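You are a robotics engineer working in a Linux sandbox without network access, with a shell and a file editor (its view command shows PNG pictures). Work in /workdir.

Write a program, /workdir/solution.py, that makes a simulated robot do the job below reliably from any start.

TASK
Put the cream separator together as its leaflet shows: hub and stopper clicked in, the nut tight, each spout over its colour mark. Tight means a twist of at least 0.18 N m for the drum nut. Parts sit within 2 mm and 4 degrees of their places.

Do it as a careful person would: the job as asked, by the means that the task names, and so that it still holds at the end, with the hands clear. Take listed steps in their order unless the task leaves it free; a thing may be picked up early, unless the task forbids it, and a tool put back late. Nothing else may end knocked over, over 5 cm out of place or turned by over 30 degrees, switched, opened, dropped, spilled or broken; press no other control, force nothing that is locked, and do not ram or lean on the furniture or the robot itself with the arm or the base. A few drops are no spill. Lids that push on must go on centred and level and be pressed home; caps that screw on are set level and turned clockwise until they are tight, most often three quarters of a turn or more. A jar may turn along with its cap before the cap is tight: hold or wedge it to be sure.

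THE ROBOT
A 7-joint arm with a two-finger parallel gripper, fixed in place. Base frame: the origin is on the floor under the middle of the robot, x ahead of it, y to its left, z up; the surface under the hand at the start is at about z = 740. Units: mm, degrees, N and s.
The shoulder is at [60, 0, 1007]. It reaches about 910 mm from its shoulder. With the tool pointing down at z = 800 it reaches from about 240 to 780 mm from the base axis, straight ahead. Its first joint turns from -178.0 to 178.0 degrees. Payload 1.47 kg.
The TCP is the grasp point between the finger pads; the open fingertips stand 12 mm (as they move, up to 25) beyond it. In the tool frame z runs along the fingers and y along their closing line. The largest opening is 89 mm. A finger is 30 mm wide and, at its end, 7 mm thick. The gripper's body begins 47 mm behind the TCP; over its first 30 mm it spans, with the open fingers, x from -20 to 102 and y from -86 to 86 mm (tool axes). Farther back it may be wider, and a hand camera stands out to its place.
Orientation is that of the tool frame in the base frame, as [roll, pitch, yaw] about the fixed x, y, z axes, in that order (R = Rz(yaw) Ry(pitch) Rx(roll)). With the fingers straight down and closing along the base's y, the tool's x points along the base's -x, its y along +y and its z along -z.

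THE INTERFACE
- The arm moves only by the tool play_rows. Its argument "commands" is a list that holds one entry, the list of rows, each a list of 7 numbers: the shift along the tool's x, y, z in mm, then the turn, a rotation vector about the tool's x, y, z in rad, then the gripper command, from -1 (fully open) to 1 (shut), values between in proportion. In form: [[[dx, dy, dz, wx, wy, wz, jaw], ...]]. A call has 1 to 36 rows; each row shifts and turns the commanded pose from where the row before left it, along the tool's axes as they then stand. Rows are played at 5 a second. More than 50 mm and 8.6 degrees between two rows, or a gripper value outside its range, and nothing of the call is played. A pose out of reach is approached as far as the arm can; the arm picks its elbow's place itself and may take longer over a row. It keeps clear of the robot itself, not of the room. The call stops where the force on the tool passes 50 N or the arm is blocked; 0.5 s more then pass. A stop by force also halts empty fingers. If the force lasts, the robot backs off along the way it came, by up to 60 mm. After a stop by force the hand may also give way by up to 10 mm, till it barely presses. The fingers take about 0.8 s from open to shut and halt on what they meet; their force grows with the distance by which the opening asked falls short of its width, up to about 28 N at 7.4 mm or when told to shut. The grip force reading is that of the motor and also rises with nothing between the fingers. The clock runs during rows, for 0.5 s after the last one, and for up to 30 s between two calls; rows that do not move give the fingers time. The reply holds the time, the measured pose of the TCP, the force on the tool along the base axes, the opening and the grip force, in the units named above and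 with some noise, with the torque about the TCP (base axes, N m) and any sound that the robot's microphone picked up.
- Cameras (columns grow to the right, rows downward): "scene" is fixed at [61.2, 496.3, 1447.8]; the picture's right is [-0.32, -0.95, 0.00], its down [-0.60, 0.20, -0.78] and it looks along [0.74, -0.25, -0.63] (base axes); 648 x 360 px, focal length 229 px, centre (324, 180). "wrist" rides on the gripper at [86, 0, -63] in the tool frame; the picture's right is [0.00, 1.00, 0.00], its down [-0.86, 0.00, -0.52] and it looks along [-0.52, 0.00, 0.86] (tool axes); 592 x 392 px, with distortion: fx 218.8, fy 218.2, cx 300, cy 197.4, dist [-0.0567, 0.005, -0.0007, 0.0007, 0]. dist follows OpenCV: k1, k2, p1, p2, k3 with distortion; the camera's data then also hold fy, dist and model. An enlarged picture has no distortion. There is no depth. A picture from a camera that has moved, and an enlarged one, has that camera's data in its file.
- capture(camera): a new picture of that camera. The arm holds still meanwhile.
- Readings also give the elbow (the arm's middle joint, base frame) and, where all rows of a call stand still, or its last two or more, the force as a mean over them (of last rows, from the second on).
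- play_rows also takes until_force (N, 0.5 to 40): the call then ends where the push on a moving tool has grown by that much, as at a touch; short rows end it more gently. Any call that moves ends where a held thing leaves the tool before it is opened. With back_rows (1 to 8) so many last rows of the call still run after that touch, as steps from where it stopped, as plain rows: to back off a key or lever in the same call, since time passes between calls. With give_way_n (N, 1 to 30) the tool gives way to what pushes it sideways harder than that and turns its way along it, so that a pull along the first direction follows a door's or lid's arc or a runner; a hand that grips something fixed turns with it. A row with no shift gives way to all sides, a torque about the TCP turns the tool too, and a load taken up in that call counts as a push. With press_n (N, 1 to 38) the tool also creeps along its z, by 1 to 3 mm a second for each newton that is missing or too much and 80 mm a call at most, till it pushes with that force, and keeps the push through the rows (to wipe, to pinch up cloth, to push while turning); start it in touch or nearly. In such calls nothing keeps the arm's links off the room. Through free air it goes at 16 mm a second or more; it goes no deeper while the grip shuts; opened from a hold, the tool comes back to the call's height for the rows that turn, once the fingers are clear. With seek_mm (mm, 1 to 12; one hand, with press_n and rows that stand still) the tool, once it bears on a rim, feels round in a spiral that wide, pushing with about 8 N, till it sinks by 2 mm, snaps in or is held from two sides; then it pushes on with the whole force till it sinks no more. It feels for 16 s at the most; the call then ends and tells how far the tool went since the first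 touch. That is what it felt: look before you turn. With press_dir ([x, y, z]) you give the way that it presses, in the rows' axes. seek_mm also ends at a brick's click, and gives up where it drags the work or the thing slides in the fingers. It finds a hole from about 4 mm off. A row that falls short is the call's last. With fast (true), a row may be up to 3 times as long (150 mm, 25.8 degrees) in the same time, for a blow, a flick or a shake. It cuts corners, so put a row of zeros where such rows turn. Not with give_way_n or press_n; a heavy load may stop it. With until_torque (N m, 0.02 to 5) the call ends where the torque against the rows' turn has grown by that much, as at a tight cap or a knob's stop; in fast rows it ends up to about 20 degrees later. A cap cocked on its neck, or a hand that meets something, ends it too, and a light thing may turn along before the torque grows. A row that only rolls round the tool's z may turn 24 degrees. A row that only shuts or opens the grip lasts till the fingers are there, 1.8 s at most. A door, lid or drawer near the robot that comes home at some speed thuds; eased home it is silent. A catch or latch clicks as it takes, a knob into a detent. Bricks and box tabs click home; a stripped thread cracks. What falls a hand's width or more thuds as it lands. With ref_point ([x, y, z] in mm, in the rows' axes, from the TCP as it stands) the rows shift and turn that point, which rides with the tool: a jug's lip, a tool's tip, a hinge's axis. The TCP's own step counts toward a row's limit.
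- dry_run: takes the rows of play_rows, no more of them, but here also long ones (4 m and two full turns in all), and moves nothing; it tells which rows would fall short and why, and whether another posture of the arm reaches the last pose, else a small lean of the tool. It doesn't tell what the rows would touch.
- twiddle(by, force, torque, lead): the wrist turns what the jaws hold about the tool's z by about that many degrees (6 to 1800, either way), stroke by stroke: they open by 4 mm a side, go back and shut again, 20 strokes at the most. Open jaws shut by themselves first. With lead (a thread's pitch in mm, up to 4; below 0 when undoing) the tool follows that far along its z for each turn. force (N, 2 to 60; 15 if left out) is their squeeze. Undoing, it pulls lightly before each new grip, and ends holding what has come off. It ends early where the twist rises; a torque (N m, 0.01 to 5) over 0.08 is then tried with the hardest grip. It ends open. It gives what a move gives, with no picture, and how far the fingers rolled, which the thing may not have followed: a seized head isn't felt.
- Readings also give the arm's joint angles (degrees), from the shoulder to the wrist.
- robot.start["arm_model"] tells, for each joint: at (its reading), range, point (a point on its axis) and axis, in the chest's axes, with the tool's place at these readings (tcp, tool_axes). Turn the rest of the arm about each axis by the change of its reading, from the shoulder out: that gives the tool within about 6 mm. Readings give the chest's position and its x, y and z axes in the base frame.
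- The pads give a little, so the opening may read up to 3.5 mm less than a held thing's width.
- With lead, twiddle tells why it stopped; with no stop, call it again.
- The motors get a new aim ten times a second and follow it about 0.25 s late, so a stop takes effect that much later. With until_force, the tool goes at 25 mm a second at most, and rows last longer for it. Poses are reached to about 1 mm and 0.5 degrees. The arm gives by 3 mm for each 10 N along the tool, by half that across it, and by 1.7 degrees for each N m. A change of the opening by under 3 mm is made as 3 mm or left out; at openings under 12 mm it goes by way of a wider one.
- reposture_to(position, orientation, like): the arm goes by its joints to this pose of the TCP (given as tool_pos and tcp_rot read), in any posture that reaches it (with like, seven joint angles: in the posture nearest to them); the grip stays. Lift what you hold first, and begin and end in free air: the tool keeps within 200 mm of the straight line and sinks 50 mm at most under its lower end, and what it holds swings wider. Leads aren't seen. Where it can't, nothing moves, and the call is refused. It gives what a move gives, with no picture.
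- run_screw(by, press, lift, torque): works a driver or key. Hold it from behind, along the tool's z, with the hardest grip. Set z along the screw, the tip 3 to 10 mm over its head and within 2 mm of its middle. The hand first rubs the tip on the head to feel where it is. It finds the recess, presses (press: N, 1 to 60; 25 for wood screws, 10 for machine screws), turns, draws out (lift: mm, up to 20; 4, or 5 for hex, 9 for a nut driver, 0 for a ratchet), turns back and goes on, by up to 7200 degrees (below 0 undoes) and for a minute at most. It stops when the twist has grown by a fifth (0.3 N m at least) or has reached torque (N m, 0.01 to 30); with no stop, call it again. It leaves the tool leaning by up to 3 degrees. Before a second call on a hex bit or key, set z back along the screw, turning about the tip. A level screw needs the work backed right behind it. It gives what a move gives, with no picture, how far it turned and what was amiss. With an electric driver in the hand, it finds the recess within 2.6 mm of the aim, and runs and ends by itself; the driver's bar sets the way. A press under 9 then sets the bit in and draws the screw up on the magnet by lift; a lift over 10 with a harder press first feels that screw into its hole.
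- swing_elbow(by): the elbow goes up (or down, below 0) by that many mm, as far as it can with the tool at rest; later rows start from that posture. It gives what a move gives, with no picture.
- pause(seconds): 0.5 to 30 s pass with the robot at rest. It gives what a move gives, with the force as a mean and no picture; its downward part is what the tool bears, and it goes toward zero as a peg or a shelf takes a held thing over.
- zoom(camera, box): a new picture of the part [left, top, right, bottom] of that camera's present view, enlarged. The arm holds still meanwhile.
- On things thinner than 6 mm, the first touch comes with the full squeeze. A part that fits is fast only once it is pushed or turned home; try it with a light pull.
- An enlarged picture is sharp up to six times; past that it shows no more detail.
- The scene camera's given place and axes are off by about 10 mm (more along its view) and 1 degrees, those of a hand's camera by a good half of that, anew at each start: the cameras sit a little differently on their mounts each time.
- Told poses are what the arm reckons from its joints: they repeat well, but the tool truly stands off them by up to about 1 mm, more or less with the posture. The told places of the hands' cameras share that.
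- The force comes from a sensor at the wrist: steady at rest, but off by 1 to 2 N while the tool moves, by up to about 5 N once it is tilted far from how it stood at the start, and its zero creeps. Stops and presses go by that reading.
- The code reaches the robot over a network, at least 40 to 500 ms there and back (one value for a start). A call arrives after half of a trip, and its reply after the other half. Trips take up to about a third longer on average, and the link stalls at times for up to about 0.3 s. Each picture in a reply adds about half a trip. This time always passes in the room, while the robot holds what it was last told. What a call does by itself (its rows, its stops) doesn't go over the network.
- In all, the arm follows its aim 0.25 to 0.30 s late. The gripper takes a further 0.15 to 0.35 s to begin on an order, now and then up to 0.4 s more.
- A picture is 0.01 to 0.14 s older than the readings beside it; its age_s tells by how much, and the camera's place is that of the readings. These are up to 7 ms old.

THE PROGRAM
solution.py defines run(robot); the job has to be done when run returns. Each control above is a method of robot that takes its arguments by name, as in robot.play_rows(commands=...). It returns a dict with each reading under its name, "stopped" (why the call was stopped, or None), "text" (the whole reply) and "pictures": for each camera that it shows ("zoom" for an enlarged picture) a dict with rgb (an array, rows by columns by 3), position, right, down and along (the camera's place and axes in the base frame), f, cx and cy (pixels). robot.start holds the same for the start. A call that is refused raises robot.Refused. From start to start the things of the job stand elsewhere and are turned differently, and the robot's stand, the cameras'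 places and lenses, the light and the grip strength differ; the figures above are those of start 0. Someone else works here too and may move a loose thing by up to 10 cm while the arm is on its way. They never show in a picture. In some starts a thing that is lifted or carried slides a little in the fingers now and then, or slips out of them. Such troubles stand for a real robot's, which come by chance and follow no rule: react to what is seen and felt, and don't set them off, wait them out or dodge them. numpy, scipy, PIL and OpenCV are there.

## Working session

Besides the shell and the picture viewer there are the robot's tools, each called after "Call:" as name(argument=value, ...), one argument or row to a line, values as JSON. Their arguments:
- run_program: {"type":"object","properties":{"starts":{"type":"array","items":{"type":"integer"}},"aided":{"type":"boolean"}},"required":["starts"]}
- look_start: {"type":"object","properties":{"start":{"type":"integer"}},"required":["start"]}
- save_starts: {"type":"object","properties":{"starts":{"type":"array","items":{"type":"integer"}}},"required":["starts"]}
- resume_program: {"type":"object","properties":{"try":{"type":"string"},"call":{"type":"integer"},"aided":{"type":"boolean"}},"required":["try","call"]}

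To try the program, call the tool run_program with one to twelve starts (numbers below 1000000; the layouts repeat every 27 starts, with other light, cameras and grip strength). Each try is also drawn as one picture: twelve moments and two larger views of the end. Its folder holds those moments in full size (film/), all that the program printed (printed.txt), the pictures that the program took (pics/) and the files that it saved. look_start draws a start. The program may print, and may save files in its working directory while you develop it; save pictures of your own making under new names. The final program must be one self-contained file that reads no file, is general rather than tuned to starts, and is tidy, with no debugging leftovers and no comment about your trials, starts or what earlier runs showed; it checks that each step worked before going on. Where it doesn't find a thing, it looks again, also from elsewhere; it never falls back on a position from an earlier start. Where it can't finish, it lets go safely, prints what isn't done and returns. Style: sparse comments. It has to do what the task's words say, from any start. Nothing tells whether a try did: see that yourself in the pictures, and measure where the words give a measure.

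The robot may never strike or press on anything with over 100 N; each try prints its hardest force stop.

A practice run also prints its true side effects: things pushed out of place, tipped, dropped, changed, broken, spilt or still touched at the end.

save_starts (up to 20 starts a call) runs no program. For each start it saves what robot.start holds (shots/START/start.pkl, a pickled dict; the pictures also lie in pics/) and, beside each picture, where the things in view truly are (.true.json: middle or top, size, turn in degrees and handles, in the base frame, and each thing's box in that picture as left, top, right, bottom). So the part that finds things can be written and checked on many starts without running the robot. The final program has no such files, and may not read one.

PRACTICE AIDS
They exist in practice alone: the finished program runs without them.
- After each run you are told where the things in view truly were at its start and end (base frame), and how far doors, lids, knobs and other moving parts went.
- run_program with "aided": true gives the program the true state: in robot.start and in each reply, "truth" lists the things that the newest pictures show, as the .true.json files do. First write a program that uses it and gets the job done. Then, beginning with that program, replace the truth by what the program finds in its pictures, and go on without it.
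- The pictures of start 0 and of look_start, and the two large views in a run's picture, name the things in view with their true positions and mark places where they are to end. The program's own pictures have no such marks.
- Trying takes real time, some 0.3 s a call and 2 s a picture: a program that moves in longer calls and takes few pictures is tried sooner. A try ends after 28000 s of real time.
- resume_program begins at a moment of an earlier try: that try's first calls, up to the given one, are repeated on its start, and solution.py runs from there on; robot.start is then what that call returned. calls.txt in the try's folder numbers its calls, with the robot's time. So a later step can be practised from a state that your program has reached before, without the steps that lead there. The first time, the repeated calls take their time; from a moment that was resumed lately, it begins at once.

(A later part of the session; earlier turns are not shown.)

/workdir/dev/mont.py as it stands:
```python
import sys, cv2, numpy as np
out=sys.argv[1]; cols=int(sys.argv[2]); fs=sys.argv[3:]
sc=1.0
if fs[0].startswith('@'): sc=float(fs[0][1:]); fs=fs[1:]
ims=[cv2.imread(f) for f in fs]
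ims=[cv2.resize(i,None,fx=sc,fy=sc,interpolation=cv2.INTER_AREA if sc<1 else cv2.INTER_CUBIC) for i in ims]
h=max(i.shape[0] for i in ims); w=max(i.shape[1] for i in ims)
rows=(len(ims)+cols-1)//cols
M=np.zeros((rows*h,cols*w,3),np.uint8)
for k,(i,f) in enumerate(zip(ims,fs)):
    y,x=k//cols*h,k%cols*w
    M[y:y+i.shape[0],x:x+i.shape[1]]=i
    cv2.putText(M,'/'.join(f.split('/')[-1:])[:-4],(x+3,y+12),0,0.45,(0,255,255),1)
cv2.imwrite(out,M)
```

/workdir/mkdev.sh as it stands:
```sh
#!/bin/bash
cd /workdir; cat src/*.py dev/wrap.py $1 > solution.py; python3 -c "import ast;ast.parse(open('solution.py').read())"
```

```bash
cd /workdir; cat src/e_scene.py dev/wrap.py dev/data.py
```

```text
# ---------------------------------------------------------------- what is where

class Scene:
    def __init__(self, shoulder):
        self.shoulder = shoulder
        self.boards, self.borders, self.screens, self.loose = [], [], [], []
        self.base, self.built = None, [(HOUSING, Pose())]
        self.unknown_top = TABLE + 105

    @property
    def tower(self):
        return [Thing(shape, self.base * place) for shape, place in self.built] if self.base else []

    @property
    def pegs(self):
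        return [Thing(PEG, board * Pose(p)) for board in self.boards[:1] for p in PEGS]

    @property
    def showing(self):
        """The parts of the tower that are not shut in by others."""
        shapes = {shape for shape, _ in self.built}
        hidden = {GASKET, DISC, NECKED} if HOOD in shapes else set()
        hidden |= {HUB, HOOD, NUT} if CHAMBER in shapes else set()
        hidden |= {FLOAT} if BOWL in shapes else set()
        return [(shape, place) for shape, place in self.built if shape not in hidden]

    @property
    def top(self):
        return max(place.p[2] + shape.height for shape, place in self.built)

    def others(self, but=None):
        standing = [Thing(shape, self.base * place) for shape, place in self.showing] if self.base else []
        return [thing for thing in self.loose + standing if thing is not but]

    def lay_out(self, boards, views):
        """Takes the boards' places and finds the leaflets behind them and the wall beside them."""
        self.boards = boards
        leaflet, wall = np.array([[(-330, 0, 0), (330, 200, 310)]]), np.array([[(-900, 0, 0), (900, 200, 900)]])
        self.borders = [find_border(board, 0, views) for board in boards] + [find_border(boards[1], -90, views)]
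        self.screens = [(border * Pose(R=turn(X_AXIS, -25)), leaflet) for border in self.borders[:2]]
        self.screens.append((self.borders[2], wall))
        self.screens.append((Pose(self.shoulder), np.array([[(-80, -80, -300), (80, 80, 120)]])))

    def place_boards(self, views):
        groups = [(BOARDS[0], Pose()), *((PEG, Pose(p)) for p in PEGS)], [(BOARDS[1], Pose())]
        for i, parts in enumerate(groups):
            pose, share = fit(parts, self.boards[i], views, 5., (6, 6, .02, .01, 2), self.others())
            if share > .2:
                self.boards[i] = pose

    def floors(self):
        table = np.array([[(-2000, -2000, 0), (2000, 2000, self.unknown_top or TABLE)]])
        return [(Pose(), table)] + [(pose, board.bars) for pose, board in zip(self.boards, BOARDS)]

    def on_table(self, points):
        left, right, side = (border.local(points) for border in self.borders)
        behind = np.where(np.abs(left[..., 0]) < np.abs(right[..., 0]), left[..., 1], right[..., 1]) > 10
        x, y, _ = np.moveaxis(self.boards[0].local(points), -1, 0)
        return ~behind & (side[..., 1] < 10) & (y > -230) & (x > -380)

    def level(self, points):
        """The height of the surface at each point."""
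        on = [box_distance(board.local(points) * [1, 1, 0] - UP, np.array([SLAB])) < 0 for board in self.boards]
        return np.where(np.any(on, 0), MAT, TABLE)


class Room:
    """Tells how far the hand, and what it holds, would keep from everything else."""

    def __init__(self, scene, but=None):
        self.points = np.vstack([t.cloud for t in scene.others(but) + scene.pegs] + [np.zeros((0, 3))])
        self.tall = self.points[self.points[:, 2] > TABLE + 90][::4]
        self.floors, self.screens = scene.floors(), scene.screens

    @staticmethod
    def nearest(points, pose, boxes, far=60):
        p = pose.local(points)
        p = p[np.all((p > boxes[:, 0].min(0) - far) & (p < boxes[:, 1].max(0) + far), 1)]
        return box_distance(p, boxes).min(initial=far)

    def gaps(self, tool, opening, held=None, links=None):
        """The gap to things and the gap to the surfaces beneath."""
        boxes = hand_boxes(opening)
        tips = [(x, side * (opening / 2 + y), finger_tip(opening)) for x in (-7, 0, 7) for y in (0, 7) for side in (-1, 1)]
        outline = tool(np.vstack([corners(boxes).reshape(-1, 3), tips]))
        gap = self.nearest(self.points, tool, boxes)
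        if held:
            outline = np.vstack([outline, (tool * held.pose)(held.shape.cloud[::3])])
            gap = min(gap, self.nearest(self.points, tool * held.pose, held.shape.bounds))
        if links is not None:
            forearm = np.linspace(links[3], links[5], 7)
            gap = min(gap, norm(self.tall[:, None] - forearm).min(initial=200) - 60,
                      *(self.nearest(forearm, *screen, 130) - 60 for screen in self.screens[:3]))
        gap = min([gap] + [self.nearest(outline, *screen) - 3 for screen in self.screens])
        return gap, min(self.nearest(outline, *floor, 200) for floor in self.floors)


# ================= development wrapper (not part of the final program)
import pickle, time, traceback
NAMES={'separator housing':HOUSING,'rubber gasket':GASKET,'cone disc':DISC,'long necked disc':NECKED,'drum hood':HOOD,'skim milk spout':SKIM,'cream spout':CREAM,'float chamber':CHAMBER,'hollow float':FLOAT,'milk bowl':BOWL,'drum nut':NUT,'drum hub':HUB,'milk stopper':STOPPER}
class DEV: t0=time.time(); truth=[]; time=0; n=0; job=None; pics=[]
def log(*a): print('[%4.0f|%4.0f]'%(DEV.time,time.time()-DEV.t0),*a,flush=True)
def r1(x): return np.round(x,1).tolist()
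class Spy:
    def __init__(s,robot): s._r=robot
    def __getattr__(s,k):
        f=getattr(s._r,k)
        if k in('start','Refused'): return f
        def g(**kw):
            d=f(**kw); DEV.n+=1
            if d.get('truth') and k=='zoom': DEV.truth=d['truth']
            DEV.time=d.get('time_s',DEV.time)
            extra=[l for l in d['text'].split('\n') if l.startswith(('heard','fingers rolled','strokes'))]
            if extra or (d.get('stopped') and not('until_force' in kw and 'changed by as much' in d['stopped'])): log('     .',k,DEV.n,(d.get('stopped') or '')[:70],extra,d.get('tool_pos'),'F',d.get('wrist_force'),'w',d.get('grip_width'))
            if k=='zoom': DEV.pics.append((DEV.n,d['pictures']['zoom'],DEV.job.arm.opening,d.get('truth')))
            return d
        return g
def terr(shape,pose):
    c=[]
    for t in DEV.truth:
        if NAMES.get(t['name']) is shape:
            m=np.array(t['centre'])-(27.5*heading(t['yaw']-90) if shape.has_chute else 0); c.append((norm(pose(shape.middle)-m),pose(shape.middle)-m,t))
    if not c: return 'no truth'
    _,d,t=min(c,key=lambda x:x[0])
    return 'err %s tilt %.1f/%d'%(r1(d),pose.tilt,t['tilt'])+(' yaw %.1f'%wrap(bearing(pose.R[:,0])-t['yaw']+90) if shape.has_chute else '')
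def draw(view,items,name):
    im=np.ascontiguousarray(cv2.resize(np.clip(view.rgb,0,255).astype(np.uint8)[...,::-1],None,fx=1.5,fy=1.5,interpolation=cv2.INTER_CUBIC)); items=[tuple(i) for i in items]
    for k,(sh,po) in enumerate(items):
        p,uv,n,w=view.outline(sh,po,items[:k]+items[k+1:])
        for (u,v),ww in zip(uv,w): cv2.circle(im,(int(((u+.5)*1.5-.5)*16),int(((v+.5)*1.5-.5)*16)),16,(255,0,255) if ww>.55 else (255,255,0),-1,cv2.LINE_AA,4)
    cv2.imwrite('o%03d_%s.jpg'%(DEV.n,name.replace(' ','_')),im)
def hook(name,cls=Job):
    def deco(after):
        f=getattr(cls,name)
        def g(self,*a,**k):
            r=f(self,*a,**k)
            try: after(self,r,*a,**k)
            except Exception: traceback.print_exc()
            return r
        setattr(cls,name,g)
    return deco
@hook('align_camera')
def _(j,r,*a): log('camera',r1(j.camera.fix.p),r1(np.degrees(rotvec(j.camera.fix.R))),'base',r1(j.scene.base.p),terr(HOUSING,j.scene.base))
@hook('survey')
def _(j,views,*a):
    T={}
    for n,p,w,tr in DEV.pics[-len(views):]:
        for t in tr or []: T[t['name'],tuple(t['centre'])]=t
    DEV.truth=list(T.values())
    log('survey; boards',[(r1(b.p[:2]),r1(bearing(b.R[:,0]))) for b in j.scene.boards],'screens',[r1(b.local(s[0].p)[:2]) for b,s in zip(j.scene.boards+j.scene.boards[1:],j.scene.screens)])
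    save(j,'state0.pkl')
    for t in j.scene.loose: log('   ',t.shape.name,r1(t.middle),'%.2f'%t.score,terr(*t))
@hook('search')
def _(j,r,shapes,*a): log('search',[s.name for s in shapes],[(t.shape.name,r1(t.middle),'%.2f'%t.score,terr(*t)) for t in r])
@hook('plan')
def _(j,r,thing,seats=()):
    w,c=r
    if w is None: return log('  plan',thing.shape.name,None)
    T=thing.pose*w.tool; log('  plan',thing.shape.name,'cost %.1f'%c,'w',w.grip.width,'lean %.0f'%angle(w.tool.axis,-UP),'tool tilt %.0f'%angle(T.axis,-UP),r1(T.p),'q',np.degrees(j.kinematics.reach([T])[0][0]).round().astype(int).tolist())
_settle=settle
def settle(*a,**k):
    DEV.settled=_settle(*a,**k); return DEV.settled
_confirm=Job.confirm
def confirm(j,thing):
    try:
        r=_confirm(j,thing); log('  confirm',thing.shape.name,'moved %.1f'%r,'%.2f'%DEV.settled.score,terr(*thing)); draw(thing.views[0],[thing]+j.scene.others(thing)+j.scene.pegs,'see_'+thing.shape.name); return r
    except Mishap:
        log('  confirm FAILED %.2f'%DEV.settled.score,terr(*DEV.settled)); draw(DEV.settled.views[0],[DEV.settled],'miss_'+thing.shape.name); raise
Job.confirm=confirm
@hook('close_on')
def _(j,r,thing,grip,tool): log('  gripped w',j.arm.opening,'short %.1f'%((tool.p-j.arm.pose.p)@tool.axis),'q',np.degrees(j.arm.joints).round().astype(int).tolist())
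_polish=polish
def polish(*a,**k):
    DEV.best=_polish(*a,**k); return DEV.best
_sight=Job.sight_held
def sight_held(j,view):
    old=j.held.pose; r=_sight(j,view); sh,po=j.held
    log('  held %.2f'%DEV.best.score,'shift',r1(po(sh.middle)-old(sh.middle)),'turn %.1f'%angle(po.axis,old.axis),terr(sh,view.tool*po)); DEV.hv=view; return r
Job.sight_held=sight_held
DEV.moves=[]
for _n in('move','feel'):
    def _w(f,_n=_n):
        def g(arm,*poses,**k):
            a=arm.pose; r=f(arm,*poses,**k)
            if poses: DEV.moves.append((DEV.n,_n,a.p,a.R,poses[-1].p,poses[-1].R,arm.pose.p,arm.pose.R,arm.force,arm.stopped))
            return r
        return g
    setattr(Arm,_n,_w(getattr(Arm,_n)))
_fit=fit
def fit(*a,**k):
    DEV.fitted=_fit(*a,**k); return DEV.fitted
@hook('place_tower')
def _(j,r,views,*a,**k):
    log('  tower',r,'%.2f'%DEV.fitted[1],r1(j.scene.base.p),terr(HOUSING,j.scene.base))
    if views: draw(views[-1],j.scene.others()+list(k.get('others',())),'tower')
@hook('lower')
def _(j,r,h,*a): log('  lowered',r,[r1(m[6]-j.goal(h).p) for m in DEV.moves if m[1]=='feel' and m[0]>DEV.sighted],'F',r1(j.arm.force),'w',j.arm.opening)
@hook('sight')
def _(j,r,*a): DEV.sighted=DEV.n
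@hook('inspect')
def _(j,r,shape,h):
    t,ok=r; log('  inspect',ok,'%.2f'%t.score,r1(t.pose.p-j.scene.base.p-UP*h),terr(*t),'views',len(t.views)); draw(t.views[-1],[t],'inspect_'+shape.name)
@hook('lay_down')
def _(j,r,*a): log('  laid',r1(j.scene.loose[-1].middle))
@hook('touch')
def _(j,r,pose,level): log('  touch',level,'%+.1f'%r)
@hook('mark')
def _(j,r,shape):
    h=[t for t in DEV.truth if t['name']=='separator housing']; log('  mark %.1f'%r,'rel %.1f'%wrap(r-h[0]['yaw']+90) if h else '')
@hook('holds_twist')
def _(j,r): log('  twist',r)
SHAPES={v.name:v for v in NAMES.values()}
def save(j,name=None):
    s=j.scene; P=lambda p:(p.p,p.R); st=j.start
    pickle.dump(dict(start={k:v for k,v in st.items()},fix=P(j.camera.fix),boards=[P(b) for b in s.boards],borders=[P(b) for b in s.borders],screens=[(P(a),b) for a,b in s.screens],base=P(s.base),
        built=[(a.name,P(b)) for a,b in s.built],loose=[(t.shape.name,P(t.pose),t.score) for t in s.loose],marks={k.name:(P(v[0]),v[1]) for k,v in j.marks.items()}),open(name or 'state%d.pkl'%DEV.n,'wb'))
def restore(j,d):
    s=j.scene; j.camera.fix=Pose(*d['fix']); s.boards=[Pose(*b) for b in d['boards']]; s.borders=[Pose(*b) for b in d['borders']]; s.screens=[(Pose(*a),b) for a,b in d['screens']]
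    s.base=Pose(*d['base']); s.built=[(SHAPES[a],Pose(*b)) for a,b in d['built']]; s.loose=[Thing(SHAPES[a],Pose(*b),c) for a,b,c in d['loose']]; s.unknown_top=None
    j.marks={SHAPES[k]:(Pose(*v[0]),v[1]) for k,v in d['marks'].items()}; j.steps=STEPS[len(s.built)-1:]
@hook('mount')
def _(j,r,shape,h): log('== MOUNTED',shape.name,h,'call',DEV.n); save(j)
_run=run
def run(robot):
    init=Job.__init__
    def init2(j,r):
        DEV.job=j
        if 'RESUME' in globals():
            d=pickle.load(open(RESUME,'rb')); now=r.start; r.start=d['start']; init(j,r); j.arm.note(now); j.arm.jaw=1-2*j.arm.opening/88.8; restore(j,d); j.get_bearings=lambda:None
            j.survey=lambda *a,**k:j.__dict__.pop('survey')
        else: init(j,r)
        j.start=r.start
        if 'tweak' in globals(): tweak(j)
    Job.__init__=init2
    try: _run(Spy(robot))
    except Exception: traceback.print_exc(file=__import__('sys').stdout)
    finally:
        Job.__init__=init
        j=DEV.job; pickle.dump(dict(moves=DEV.moves,pics=DEV.pics,start=j.start,fix=(j.camera.fix.p,j.camera.fix.R)),open('pics.pkl','wb')); log('end, calls',DEV.n)
from tools import *
import os
def folder(s): return [d for d in sorted(glob.glob(f'/workdir/runs/*_start{s}')) if os.path.exists(d+'/data.pkl')][0]
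def load(s, fix=True):
    out,tr,st=pickle.load(open(folder(s)+'/data.pkl','rb'))
    cam=Camera(st); V={t:View(p,cam,w) for t,p,w in out}
    if fix and os.path.exists(f'/workdir/dev/fix{s}.pkl'):
        p,R=pickle.load(open(f'/workdir/dev/fix{s}.pkl','rb')); cam.fix=Pose(p,R)
    return cam,V,tr,st
N={'separator housing':HOUSING,'rubber gasket':GASKET,'cone disc':DISC,'long necked disc':NECKED,'drum hood':HOOD,'skim milk spout':SKIM,'cream spout':CREAM,'float chamber':CHAMBER,'hollow float':FLOAT,'milk bowl':BOWL,'drum nut':NUT,'drum hub':HUB,'milk stopper':STOPPER}
ALL=[HOUSING,HUB,GASKET]+[DISC]*5+[NECKED,HOOD,NUT,SKIM,CREAM,CHAMBER,FLOAT,BOWL,STOPPER]
def tmid(t):
    c=np.array(t['centre'])
    return c-27.5*heading(t['yaw']-90) if N.get(t['name']) in(SKIM,CREAM) else c
def compare(found,tr):
    out=[]
    for t in tr:
        if t['name'] not in N: continue
        sh=N[t['name']]; c=[f for f in found if f.shape is sh]
        if not c: out.append('%s:MISSING'%sh.name[:6]); continue
        f=min(c,key=lambda f:norm(f.middle-tmid(t))); d=norm(f.middle-tmid(t)); dt=abs(f.pose.tilt-t['tilt'])
        dy=abs(wrap(bearing(f.pose.R[:,0])-t['yaw']+90)) if len(sh.lines) else 0
        if d>4.5 or dt>8 or dy>4: out.append('%s:d%.0f t%.0f/%.0f y%.0f s%.2f'%(sh.name[:6],d,f.pose.tilt,t['tilt'],dy,f.score))
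    return out
```

```bash
cd /workdir; ./mkdev.sh; python3 -c "import solution"; ls runs | tail -3
```

```text
028_start20
029_start20
030_start20
```

Call:
run_program(
  starts=[20,1],
  aided=true,
)

```text
start 20: the program ran to its end; ended at 468 s after 202 calls; force stops 0; side effects: none; picture: runs/031_start20/film.png
truly, at the start (base frame, mm): separator housing middle [435.0, -27.0, 790.0], turned -88.0 degrees; rubber gasket middle [330.0, 200.0, 760.0], turned -91.0 degrees; cone disc middle [432.0, 370.0, 767.0], turned -90.0 degrees; cone disc middle [370.0, 290.0, 759.0], turned 76.0 degrees; cone disc middle [431.0, 198.0, 767.0], turned -90.0 degrees; cone disc middle [430.0, 112.0, 767.0], turned -90.0 degrees; cone disc middle [357.0, 150.0, 759.0], turned 134.0 degrees; long necked disc middle [264.0, 266.0, 758.0], turned -140.0 degrees; drum hood middle [541.0, 211.0, 777.0], turned -90.0 degrees; skim milk spout middle [351.0, -225.0, 771.0], turned 48.0 degrees; cream spout middle [324.0, -386.0, 771.0], turned -10.0 degrees; float chamber middle [601.0, 356.0, 765.0], turned 69.0 degrees; hollow float middle [473.0, -483.0, 754.0], turned 1.0 degrees; milk bowl middle [601.0, -207.0, 781.0], turned -90.0 degrees; drum hub middle [540.0, 116.0, 790.0], turned -90.0 degrees; drum nut middle [280.0, 64.0, 751.0], turned -168.0 degrees
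truly, at the end (base frame, mm): separator housing middle [435.0, -27.0, 790.0], turned -88.0 degrees; rubber gasket middle [433.0, -25.0, 835.0], turned -113.0 degrees; cone disc middle [432.0, 370.0, 767.0], turned -90.0 degrees; cone disc middle [370.0, 290.0, 759.0], turned 76.0 degrees; cone disc middle [431.0, 198.0, 767.0], turned -90.0 degrees; cone disc middle [430.0, 112.0, 767.0], turned -90.0 degrees; cone disc middle [357.0, 150.0, 759.0], turned 134.0 degrees; long necked disc middle [264.0, 266.0, 758.0], turned -140.0 degrees; drum hood middle [541.0, 211.0, 777.0], turned -90.0 degrees; skim milk spout middle [351.0, -225.0, 771.0], turned 48.0 degrees; cream spout middle [324.0, -386.0, 771.0], turned -10.0 degrees; float chamber middle [604.0, 366.0, 763.0], turned 66.0 degrees; hollow float middle [473.0, -483.0, 754.0], turned 1.0 degrees; milk bowl middle [601.0, -207.0, 781.0], turned -90.0 degrees; drum hub middle [434.0, -27.0, 864.0], turned -127.0 degrees; drum nut middle [280.0, 64.0, 751.0], turned -168.0 degrees
 -0.9] tilt 0.0/2 views 2
Trying again: the gasket does not sit right.
[ 265| 292]   plan gasket None
[ 265| 292]   plan gasket None
Trying again: there is no way to take the gasket.
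[ 277| 301] search ['gasket'] []
[ 291| 312] search ['gasket'] [('gasket', [391.3, -74.9, 777.1], '0.45', 'err [-41.7, -49.9, -57.9] tilt 83.2/2')]
[ 291| 313]   plan gasket None
[ 291| 314]   plan gasket None
Trying again: there is no way to take the gasket.
[ 302| 322] search ['gasket'] []
[ 316| 333] search ['gasket'] [('gasket', [380.9, -67.6, 781.4], '0.32', 'err [-52.1, -42.6, -53.6] tilt 106.0/2')]
[ 316| 334]   plan gasket None
[ 316| 335]   plan gasket None
Trying again: there is no way to take the gasket.
[ 327| 343] search ['gasket'] []
[ 342| 355] search ['gasket'] [('gasket', [384.1, -68.9, 774.5], '0.28', 'err [-48.9, -43.9, -60.5] tilt 112.2/2')]
[ 342| 356]   plan gasket None
[ 342| 357]   plan gasket None
Trying again: there is no way to take the gasket.
[ 354| 367] search ['gasket'] []
[ 362| 375] search ['gasket'] [('gasket', [368.2, -2.9, 772.3], '0.28', 'err [-64.8, 22.1, -62.7] tilt 77.7/2')]
[ 362| 376]   plan gasket None
[ 362| 377]   plan gasket None
Trying again: there is no way to take the gasket.
[ 380| 388] search ['gasket'] []
[ 390| 397] search ['gasket'] [('gasket', [452.3, 31.0, 775.8], '0.34', 'err [19.3, 56.0, -59.2] tilt 93.6/2')]
[ 390| 398]   plan gasket None
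[ 390| 399]   plan gasket None
Trying again: there is no way to take the gasket.
[ 403| 408] search ['gasket'] []
[ 411| 415] search ['gasket'] [('gasket', [394.7, 22.5, 777.2], '0.40', 'err [-38.3, 47.5, -57.8] tilt 77.3/2')]
[ 411| 416]   plan gasket None
[ 411| 417]   plan gasket None
Trying again: there is no way to take the gasket.
[ 423| 425] search ['gasket'] []
[ 437| 436] search ['gasket'] [('gasket', [389.2, 22.5, 774.1], '0.27', 'err [-43.8, 47.5, -60.9] tilt 110.1/2')]
[ 437| 437]   plan gasket None
[ 437| 438]   plan gasket None
Trying again: there is no way to take the gasket.
[ 448| 446] search ['gasket'] []
[ 462| 456] search ['gasket'] [('gasket', [390.3, 22.9, 775.3], '0.28', 'err [-42.7, 47.9, -59.7] tilt 109.5/2')]
[ 462| 457]   plan gasket None
[ 462| 458]   plan gasket None
Trying again: there is no way to take the gasket.
Stopped: the gasket could not be put on. Not put on: gasket, cone disc, cone disc, cone disc, cone disc, cone disc, long necked disc, hood, nut, skim milk spout, cream spout, float chamber, float, milk bowl, stopper.
[ 468| 461] end, calls 202

start 1: the program ran to its end; ended at 268 s after 135 calls; force stops 0; side effects: sep hub is still touched; picture: runs/031_start1/film.png
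truly, at the start (base frame, mm): separator housing middle [516.0, -34.0, 790.0], turned -91.0 degrees; rubber gasket middle [390.0, 211.0, 760.0], turned -92.0 degrees; cone disc middle [488.0, 429.0, 756.0], turned 9.0 degrees; cone disc middle [432.0, 287.0, 759.0], turned 18.0 degrees; cone disc middle [490.0, 208.0, 767.0], turned -92.0 degrees; cone disc middle [487.0, 122.0, 767.0], turned -92.0 degrees; cone disc middle [333.0, 400.0, 755.0], turned -23.0 degrees; long necked disc middle [333.0, 246.0, 760.0], turned 51.0 degrees; drum hood middle [630.0, 218.0, 777.0], turned 22.0 degrees; skim milk spout middle [397.0, -234.0, 771.0], turned 48.0 degrees; cream spout middle [367.0, -394.0, 771.0], turned -10.0 degrees; float chamber middle [638.0, 397.0, 764.0], turned 108.0 degrees; hollow float middle [482.0, -490.0, 755.0], turned -85.0 degrees; milk bowl middle [602.0, -220.0, 783.0], turned -89.0 degrees; drum hub middle [649.0, 108.0, 765.0], turned 117.0 degrees; drum nut middle [327.0, 134.0, 752.0], turned 107.0 degrees
truly, at the end (base frame, mm): separator housing middle [516.0, -34.0, 790.0], turned -91.0 degrees; rubber gasket middle [390.0, 211.0, 760.0], turned -92.0 degrees; cone disc middle [488.0, 429.0, 756.0], turned 9.0 degrees; cone disc middle [432.0, 287.0, 759.0], turned 18.0 degrees; cone disc middle [490.0, 208.0, 767.0], turned -92.0 degrees; cone disc middle [487.0, 122.0, 767.0], turned -92.0 degrees; cone disc middle [333.0, 400.0, 755.0], turned -23.0 degrees; long necked disc middle [333.0, 246.0, 760.0], turned 51.0 degrees; drum hood middle [630.0, 218.0, 777.0], turned 22.0 degrees; skim milk spout middle [397.0, -234.0, 771.0], turned 48.0 degrees; cream spout middle [367.0, -394.0, 771.0], turned -10.0 degrees; float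 chamber middle [638.0, 397.0, 764.0], turned 108.0 degrees; hollow float middle [482.0, -490.0, 755.0], turned -85.0 degrees; milk bowl middle [602.0, -220.0, 783.0], turned -89.0 degrees; drum hub middle [515.0, -28.0, 985.0], turned 81.0 degrees; drum nut middle [327.0, 134.0, 752.0], turned 107.0 degrees
6, 400.5, 760.9] 0.47 err [-1.4, 0.5, 5.9] tilt 13.7/16
[ 124| 139]     cone disc [486.8, 430.6, 758.7] 0.42 err [-1.2, 1.6, 2.7] tilt 19.5/16
[ 124| 142]   plan hub cost 3.7 w 18 lean 84 tool tilt 17 [641.9, 121.7, 782.6] q [17, 36, 0, 101, -25, 43, 98]
[ 160| 163]   confirm hub moved 2.8 0.56 err [0.0, 0.3, -0.4] tilt 100.3/100
[ 160| 166]   plan hub cost 3.2 w 18 lean 84 tool tilt 16 [641.7, 122.5, 781.6] q [16, 36, 0, 100, -24, 43, 97]
[ 165| 170]   confirm hub moved 1.4 0.59 err [0.1, 0.2, -0.3] tilt 99.8/100
[ 175| 176]   gripped w 17.9 short -0.5 q [11, 36, 6, 100, -28, 45, 99]
[ 188| 189]   held 0.76 shift [1.6, 0.2, 0.5] turn 0.2 err [-1.1, 0.8, -1.2] tilt 0.2/0
[ 188| 189]   tower True 0.40 [516.2, -25.4, 739.9] err [0.2, 8.6, -0.1] tilt 0.0/0
[ 191| 192]   held 0.72 shift [0.9, -0.0, -0.4] turn 0.6 err [-1.3, 1.4, -2.2] tilt 1.0/1
[ 191| 192]   tower False 0.09 [516.2, -25.4, 739.9] err [0.2, 8.6, -0.1] tilt 0.0/0
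[ 212| 213]   lowered False [[0.1, 0.6, 13.8], [1.5, -0.6, 13.9], [-0.4, 0.4, 14.0], [0.6, 1.4, 13.9], [0.1, -1.2, 13.8]] F [1.4, -0.1, 0.9] w 17.9
[ 214| 217]   held 0.71 shift [-0.8, -0.1, 0.4] turn 0.4 err [-0.8, 0.6, -1.5] tilt 0.2/0
[ 214| 217]   tower False 0.08 [516.2, -25.4, 739.9] err [0.2, 8.6, -0.1] tilt 0.0/0
[ 236| 238]   lowered False [[0.6, 0.4, 14.5], [1.3, 0.4, 14.5], [-0.9, 0.5, 14.4], [-0.1, 0.5, 14.6], [-0.0, -0.6, 14.6]] F [1.1, -0.5, 0.1] w 17.9
[ 238| 241]   held 0.74 shift [0.4, 0.1, -0.2] turn 0.4 err [-1.0, 0.9, -1.3] tilt 0.6/1
[ 238| 241]   tower False 0.06 [516.2, -25.4, 739.9] err [0.2, 8.6, -0.1] tilt 0.0/0
[ 260| 264]   lowered False [[0.5, 0.6, 14.0], [2.6, -0.1, 14.0], [-2.1, 0.3, 14.0], [0.5, 2.3, 13.9], [0.1, -1.7, 14.1]] F [0.6, 0.1, 0.8] w 17.9
[ 262| 267]   held 0.80 shift [-0.5, -0.0, 0.3] turn 0.4 err [-1.5, 0.5, -1.7] tilt 0.4/0
Stopped: there is no room to lay down the hub. Not put on: hub, gasket, cone disc, cone disc, cone disc, cone disc, cone disc, long necked disc, hood, nut, skim milk spout, cream spout, float chamber, float, milk bowl, stopper.
[ 262| 269]   held 0.79 shift [-0.0, -0.0, 0.0] turn 0.0 err [-1.4, 0.5, -0.7] tilt 0.4/0
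Laying down: there is no room to lay down the hub.
[ 262| 271]   held 0.78 shift [0.0, 0.0, -0.0] turn 0.0 err [-1.4, 0.5, -0.7] tilt 0.3/0
Laying down: there is no room to lay down the hub.
[ 262| 273]   held 0.78 shift [-0.0, -0.0, -0.0] turn 0.0 err [-1.4, 0.5, -0.7] tilt 0.4/0
Laying down: there is no room to lay down the hub.
[ 268| 275] end, calls 135
```

```bash
cd /workdir; sed 's/|.\{4\}\]/]/; s/ q \[.*//' runs/031_start20/printed.txt | cut -c1-170 | head -50; ls runs/031_start20 | head -40; sed 's/|.\{4\}\]/]/; s/ q \[.*//' runs/031_start1/printed.txt | cut -c1-170 | head -22
```

```text
[  55] camera [3.0, 2.8, -2.5] [-0.9, 0.3, -0.2] base [433.4, -27.3, 740.1] err [-1.6, -0.3, 0.1] tilt 0.0/0
[ 122]   tower True 0.22 [432.9, -27.3, 740.1] err [-2.1, -0.3, 0.1] tilt 0.0/0
[ 122] survey; boards [([440.6, 241.4], -90.4), ([424.8, -305.7], -89.6)] screens [[-7.8, 271.9], [16.0, 301.9], [338.3, 2.1]]
[ 122]     milk bowl [599.9, -207.4, 781.9] 0.64 err [-1.1, -0.4, 0.9] tilt 9.4/9
[ 122]     skim milk spout [329.0, -206.5, 772.7] 0.69 err [-1.5, 0.1, 1.7] tilt 0.3/0 yaw 1.0
[ 122]     float chamber [599.5, 355.7, 767.6] 0.69 err [-1.5, -0.3, 2.6] tilt 10.5/11
[ 122]     cream spout [327.4, -358.2, 771.5] 0.60 err [-1.3, 0.7, 0.5] tilt 0.5/0 yaw 0.0
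[ 122]     long necked disc [263.8, 267.0, 759.8] 0.70 err [-0.2, 1.0, 1.8] tilt 15.7/15
[ 122]     stopper [483.4, -252.3, 761.5] 0.63 no truth
[ 122]     hood [540.0, 210.8, 778.8] 0.60 err [-1.0, -0.2, 1.8] tilt 0.1/0
[ 122]     cone disc [430.6, 370.3, 769.2] 0.60 err [-1.4, 0.3, 2.2] tilt 0.7/0
[ 122]     cone disc [429.3, 112.7, 767.9] 0.59 err [-0.7, 0.7, 0.9] tilt 0.5/0
[ 122]     hub [539.6, 115.9, 792.3] 0.48 err [-0.4, -0.1, 2.3] tilt 0.3/0
[ 122]     float [472.2, -482.6, 757.2] 0.57 err [-0.8, 0.4, 3.2] tilt 16.0/18
[ 122]     cone disc [429.6, 198.7, 768.9] 0.56 err [-1.4, 0.7, 1.9] tilt 0.7/0
[ 122]     cone disc [356.4, 150.5, 761.1] 0.51 err [-0.6, 0.5, 2.1] tilt 1.0/0
[ 122]     gasket [329.2, 200.3, 761.9] 0.49 err [-0.8, 0.3, 1.9] tilt 1.4/0
[ 122]     cone disc [369.1, 290.1, 759.0] 0.49 err [-0.9, 0.1, -0.0] tilt 0.0/0
[ 122]     nut [277.2, 62.2, 753.7] 0.41 err [-2.8, -1.8, 2.7] tilt 14.4/20
[ 122]   plan hub cost 2.2 w 18 lean 16 tool tilt 16 [538.5, 120.0, 818.4]
[ 159]   confirm hub moved 1.7 0.58 err [-0.3, -0.9, 1.5] tilt 1.1/0
[ 168]   gripped w 17.6 short 0.3
[ 173]   held 0.65 shift [1.6, -0.1, 0.8] turn 0.2 err [-1.1, -1.5, 1.0] tilt 0.3/1
[ 173]   tower True 0.57 [433.8, -27.1, 740.1] err [-1.2, -0.1, 0.1] tilt 0.0/0
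[ 176]   held 0.64 shift [-0.0, -0.0, 0.0] turn 0.1 err [-1.1, -1.0, 1.6] tilt 0.3/1
[ 176]   tower True 0.56 [433.7, -27.1, 740.1] err [-1.3, -0.1, 0.1] tilt 0.0/0
[ 181]   lowered True [[0.3, -0.4, 3.2]] F [0.4, -2.6, 1.7] w 17.6
[ 184]   tower True 0.55 [433.5, -27.1, 740.1] err [-1.5, -0.1, 0.1] tilt 0.0/0
[ 184]   inspect True 0.78 [-0.1, 0.2, 1.8] err [-0.9, -0.4, 0.8] tilt 1.0/0 views 1
[ 195]   touch 164.0 +1.5
[ 212]      . play_rows 106  ['heard: snap'] [433.8, -27.4, 928.6] F [-3.7, 0.0, 24.9] w 0.0
[ 216] == MOUNTED hub 84 call 108
[ 216]   plan gasket cost 7.3 w 8.8 lean 0 tool tilt 1 [352.8, 213.4, 784.4]
[ 221]   confirm gasket moved 1.9 0.90 err [-0.6, 0.0, -0.0] tilt 0.0/0
[ 230]   gripped w 8.0 short 0.7
[ 237]   held 0.73 shift [0.6, -0.1, 0.7] turn 0.6 err [-1.8, -0.9, 0.0] tilt 28.0/28
[ 237]   tower True 0.55 [433.5, -27.2, 740.1] err [-1.5, -0.2, 0.1] tilt 0.0/0
[ 239]   held 0.71 shift [0.2, -0.1, -0.3] turn 0.3 err [-1.2, -0.6, 0.6] tilt 28.1/28
[ 239]   tower True 0.57 [433.5, -27.2, 740.1] err [-1.5, -0.2, 0.1] tilt 0.0/0
[ 251]   lowered True [[-0.3, 1.3, -0.4]] F [-0.2, -0.4, 0.3] w 8.0
[ 254]   tower True 0.61 [433.8, -27.7, 740.1] err [-1.2, -0.7, 0.1] tilt 0.0/0
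[ 260]   tower True 0.54 [433.6, -27.2, 740.1] err [-1.4, -0.2, 0.1] tilt 0.0/0
[ 265]   tower True 0.49 [433.5, -27.2, 740.1] err [-1.5, -0.2, 0.1] tilt 0.0/0
[ 265]   inspect False 0.69 [-1.2, 1.9, 0.0] err [-0.7, -0.3, -0.9] tilt 0.0/2 views 2
Trying again: the gasket does not sit right.
[ 265]   plan gasket None
[ 265]   plan gasket None
Trying again: there is no way to take the gasket.
[ 277] search ['gasket'] []
[ 291] search ['gasket'] [('gasket', [391.3, -74.9, 777.1], '0.45', 'err [-41.7, -49.9, -57.9] tilt 83.2/2')]
calls.txt
film
film.png
o063_tower.jpg
o067_see_hub.jpg
o074_tower.jpg
o076_tower.jpg
o081_inspect_hub.jpg
o081_tower.jpg
o111_see_gasket.jpg
o119_tower.jpg
o121_tower.jpg
o127_tower.jpg
o130_tower.jpg
o132_inspect_gasket.jpg
o132_tower.jpg
pics
pics.pkl
printed.txt
solution.py
state0.pkl
state108.pkl
[  52] camera [-3.3, -0.8, -12.9] [-0.5, 0.3, 0.0] base [515.3, -33.1, 739.9] err [-0.7, 0.9, -0.1] tilt 0.0/0
[ 124]   tower True 0.18 [515.0, -33.3, 739.9] err [-1.0, 0.7, -0.1] tilt 0.0/0
[ 124] survey; boards [([502.1, 251.1], -92.1), ([470.8, -315.0], -90.4)] screens [[8.8, 254.4], [-9.8, 304.7], [332.5, 7.8]]
[ 124]     milk bowl [602.3, -219.9, 783.9] 0.71 err [0.3, 0.1, 0.9] tilt 0.2/0
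[ 124]     float chamber [637.1, 397.6, 765.5] 0.70 err [-0.9, 0.6, 1.5] tilt 7.8/8
[ 124]     skim milk spout [376.1, -214.3, 772.2] 0.69 err [-0.5, 1.3, 1.2] tilt 0.5/0 yaw -0.0
[ 124]     cream spout [372.2, -366.1, 772.4] 0.62 err [0.4, 0.8, 1.4] tilt 1.0/0 yaw -1.0
[ 124]     stopper [510.1, -360.8, 759.9] 0.57 no truth
[ 124]     hood [629.1, 218.9, 778.5] 0.53 err [-0.9, 0.9, 1.5] tilt 0.3/0
[ 124]     hub [649.0, 107.9, 765.7] 0.49 err [0.0, -0.1, 0.7] tilt 101.3/100
[ 124]     cone disc [486.8, 122.4, 767.0] 0.57 err [-0.2, 0.4, 0.0] tilt 0.0/0
[ 124]     float [481.9, -488.6, 757.6] 0.58 err [-0.1, 1.4, 2.6] tilt 18.8/20
[ 124]     cone disc [489.9, 208.4, 768.4] 0.56 err [-0.1, 0.4, 1.4] tilt 0.7/0
[ 124]     gasket [390.1, 212.0, 761.5] 0.51 err [0.1, 1.0, 1.5] tilt 1.5/0
[ 124]     long necked disc [333.1, 247.3, 760.9] 0.53 err [0.1, 1.3, 0.9] tilt 20.4/20
[ 124]     nut [327.3, 134.3, 752.9] 0.56 err [0.3, 0.3, 0.9] tilt 24.7/23
[ 124]     cone disc [431.4, 287.7, 759.0] 0.48 err [-0.6, 0.7, 0.0] tilt 0.0/0
[ 124]     cone disc [331.6, 400.5, 760.9] 0.47 err [-1.4, 0.5, 5.9] tilt 13.7/16
[ 124]     cone disc [486.8, 430.6, 758.7] 0.42 err [-1.2, 1.6, 2.7] tilt 19.5/16
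[ 124]   plan hub cost 3.7 w 18 lean 84 tool tilt 17 [641.9, 121.7, 782.6]
[ 160]   confirm hub moved 2.8 0.56 err [0.0, 0.3, -0.4] tilt 100.3/100
[ 160]   plan hub cost 3.2 w 18 lean 84 tool tilt 16 [641.7, 122.5, 781.6]
```

```bash
cd /workdir; python3 dev/mont.py /tmp/m.png 2 @0.8 runs/031_start20/o063_tower.jpg runs/031_start20/o132_inspect_gasket.jpg $(ls runs/031_start1/o*_tower.jpg | head -4); ls runs/031_start1/o*; cat dev/runlib.py dev/tools.py
```

```text
runs/031_start1/o062_tower.jpg
runs/031_start1/o065_see_hub.jpg
runs/031_start1/o067_see_hub.jpg
runs/031_start1/o075_tower.jpg
runs/031_start1/o077_tower.jpg
runs/031_start1/o095_tower.jpg
runs/031_start1/o113_tower.jpg
import sys; sys.path.insert(0,'/workdir/dev')
from tools import *
NAMES={'separator housing':HOUSING,'rubber gasket':GASKET,'cone disc':DISC,'long necked disc':NECKED,'drum hood':HOOD,'skim milk spout':SKIM,'cream spout':CREAM,'float chamber':CHAMBER,'hollow float':FLOAT,'milk bowl':BOWL,'drum nut':NUT,'drum hub':HUB,'milk stopper':STOPPER}
class Run:
    def __init__(s,name):
        s.dir=glob.glob(f'/workdir/runs/{name}*')[0]; s.d=d=pickle.load(open(s.dir+'/pics.pkl','rb'))
        s.cam=Camera(d['start']); s.cam.fix=Pose(*d['fix']); s.pics={n:(p,w,t) for n,p,w,t in d['pics']}; s.cache={}
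    def __getitem__(s,n):
        if n not in s.cache: s.cache[n]=View(s.pics[n][0],s.cam,s.pics[n][1])
        return s.cache[n]
    def truth(s,n,shape,near=None):
        c=[t for t in s.pics[n][2] or [] if NAMES.get(t['name']) is shape]
        if not c: return None
        if near is not None: c.sort(key=lambda t:norm(np.array(t['centre'])-near))
        t=c[0]; m=np.array(t['centre'],float)-(27.5*heading(t['yaw']-90) if shape.has_chute else 0)
        R=turn(UP,t['yaw']-90); return Thing(shape,Pose(m-R@shape.middle,R),t['tilt'])
def refine(build,x0,obs,slack=(5,5,5,3,3),rounds=4,prior=.05):
    """obs: list of [view,pose,others]; build(x)->Shape"""
    x=np.array(x0,float)
    for it in range(rounds):
        sh=build(x); sc=[]
        for o in obs:
            o[1],s=fit([(sh,Pose())],o[1],[o[0]],2. if it==0 else 1.,slack,o[2] if len(o)>2 else ()); sc.append(s)
        H=np.eye(len(x))*prior; g=-prior*(x-x0)
        for o in obs:
            v,po=o[:2]; sh=build(x); p,d,e,w,c=v.misfit(sh,po,1.,o[2] if len(o)>2 else ()); k=w*c*robust(e,1.2); J=[]
            if len(p)<12: continue
            for i in range(len(x)):
                y=x.copy(); y[i]+=.02; s2=build(y); q=po(s2.edges(po.local(v.pose.p))[0]); j=np.argmin(norm(p[:,None]-q[None]),1); dd=q[j]-p
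                J.append(np.where(norm(dd)<.1,np.sum(dd*d,1)/.02,0))
            J=np.array(J).T; A=np.c_[d,np.cross(p-po.p,d)]; AA=A.T@(A*k[:,None])+np.diag(np.r_[1/np.square(slack[:3]),1/np.radians([slack[3],slack[3],slack[4]])**2])*.1
            B=J.T@(A*k[:,None]); H+=J.T@(J*k[:,None])-B@np.linalg.solve(AA,B.T); g+=J.T@(k*e)-B@np.linalg.solve(AA,A.T@(k*e))
        x=x+np.linalg.solve(H,g); print(x.round(2),'sd',(.3/np.sqrt(np.diag(H))).round(2),'score %.3f'%np.mean(sc))
    return x
def refine_all(sh,obs,slack=(3,3,1.,2,1),rounds=4):
    rs=sorted(set(sh.a[:,0])-{0}); zs=sorted(set(sh.a[:,1])-{0,sh.height}); x0=np.array(rs+zs)
    def build(x):
        R=dict(zip(rs,x[:len(rs)])); Z=dict(zip(zs,x[len(rs):]))
        return Shape(sh.name,sh.colour,[(R.get(r,r),Z.get(z,z)) for r,z in sh.a],sh.bars.tolist(),sh.bar_frame)
    import io,contextlib
    b=io.StringIO()
    with contextlib.redirect_stdout(b): x=refine(build,x0,obs,slack,rounds,prior=1.)
    L=b.getvalue().split('score '); print(sh.name,len(obs),L[1][:5],L[-1][:5],' '.join('%s%g%+.2f'%('r' if i<len(rs) else 'z',a,d) for i,(a,d) in enumerate(zip(x0,x-x0)) if abs(d)>.08))
    return build(x)
def joint(build,x0,views,reaches=(5,4,3,2,1.5,1,1),others=lambda v:[]):
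    x=np.array(x0,float)
    for reach in reaches:
        items=build(x); alts=[]
        for i in range(len(x)):
            y=x.copy(); y[i]+=.01; alts.append(build(y))
        H=np.eye(len(x))*.02; g=np.zeros(len(x))
        for v in views:
            for k,(sh,po) in enumerate(items):
                p,d,e,w,c=v.misfit(sh,po,reach,items[:k]+items[k+1:]+others(v))
                if len(p)<3: continue
                kk=w*c*robust(e,reach*1.2); J=[]
                for alt in alts:
                    s2,p2=alt[k]; q=p2(s2.edges(p2.local(v.pose.p))[0]); dd=q[np.argmin(norm(p[:,None]-q[None]),1)]-p
                    J.append(np.where(norm(dd)<.1,np.sum(dd*d,1)/.01,0))
                J=np.array(J).T; H+=J.T@(J*kk[:,None]); g+=J.T@(kk*e)
        x=x+np.linalg.solve(H,g)
    print(x.round(1).tolist(),'sd',(.5/np.sqrt(np.diag(H))).round(1).tolist()); return x
import sys, pickle, glob, time
import numpy as np, cv2
def load_src():
    g={}
    code=''.join(open(f).read() for f in sorted(glob.glob('/workdir/src/*.py')))
    open('/tmp/allsrc.py','w').write(code)
    exec(compile(code,'/tmp/allsrc.py','exec'),g); return g
G=load_src(); globals().update({k:v for k,v in G.items() if not k.startswith('__')})
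def start(s): return pickle.load(open(f'/workdir/shots/{s}/start.pkl','rb'))
def overlay(view, items, k=2, crop=None):
    im=cv2.resize(np.clip(view.rgb,0,255).astype(np.uint8)[...,::-1],None,fx=k,fy=k,interpolation=cv2.INTER_CUBIC)
    al=[]
    for sh,po in items:
        p,uv,n,w=view.outline(sh,po)
        al.append(uv)
        for (u,v),ww in zip(uv,w):
            cv2.circle(im,(int(((u+.5)*k-.5)*16),int(((v+.5)*k-.5)*16)),14,(255,0,255) if ww>.55 else (255,255,0),-1,cv2.LINE_AA,4)
    if crop and len(np.vstack(al)):
        uv=np.vstack(al)*k; c=(uv.min(0)+uv.max(0))/2; h=max((uv.max(0)-uv.min(0)).max()*.6,10)
        M=np.array([[crop/2/h,0,crop/2-c[0]*crop/2/h],[0,crop/2/h,crop/2-c[1]*crop/2/h]])
        im=cv2.warpAffine(im,M,(crop,crop),flags=cv2.INTER_LINEAR)
    return im
def grid(ims,cols,out='/tmp/m.png',labels=None):
    h=max(i.shape[0] for i in ims); w=max(i.shape[1] for i in ims); rows=(len(ims)+cols-1)//cols
    M=np.zeros((rows*h,cols*w,3),np.uint8)
    for k,i in enumerate(ims):
        y,x=k//cols*h,k%cols*w; M[y:y+i.shape[0],x:x+i.shape[1]]=i
        if labels: cv2.putText(M,str(labels[k]),(x+3,y+13),0,0.45,(0,255,255),1)
    cv2.imwrite(out,M)
```

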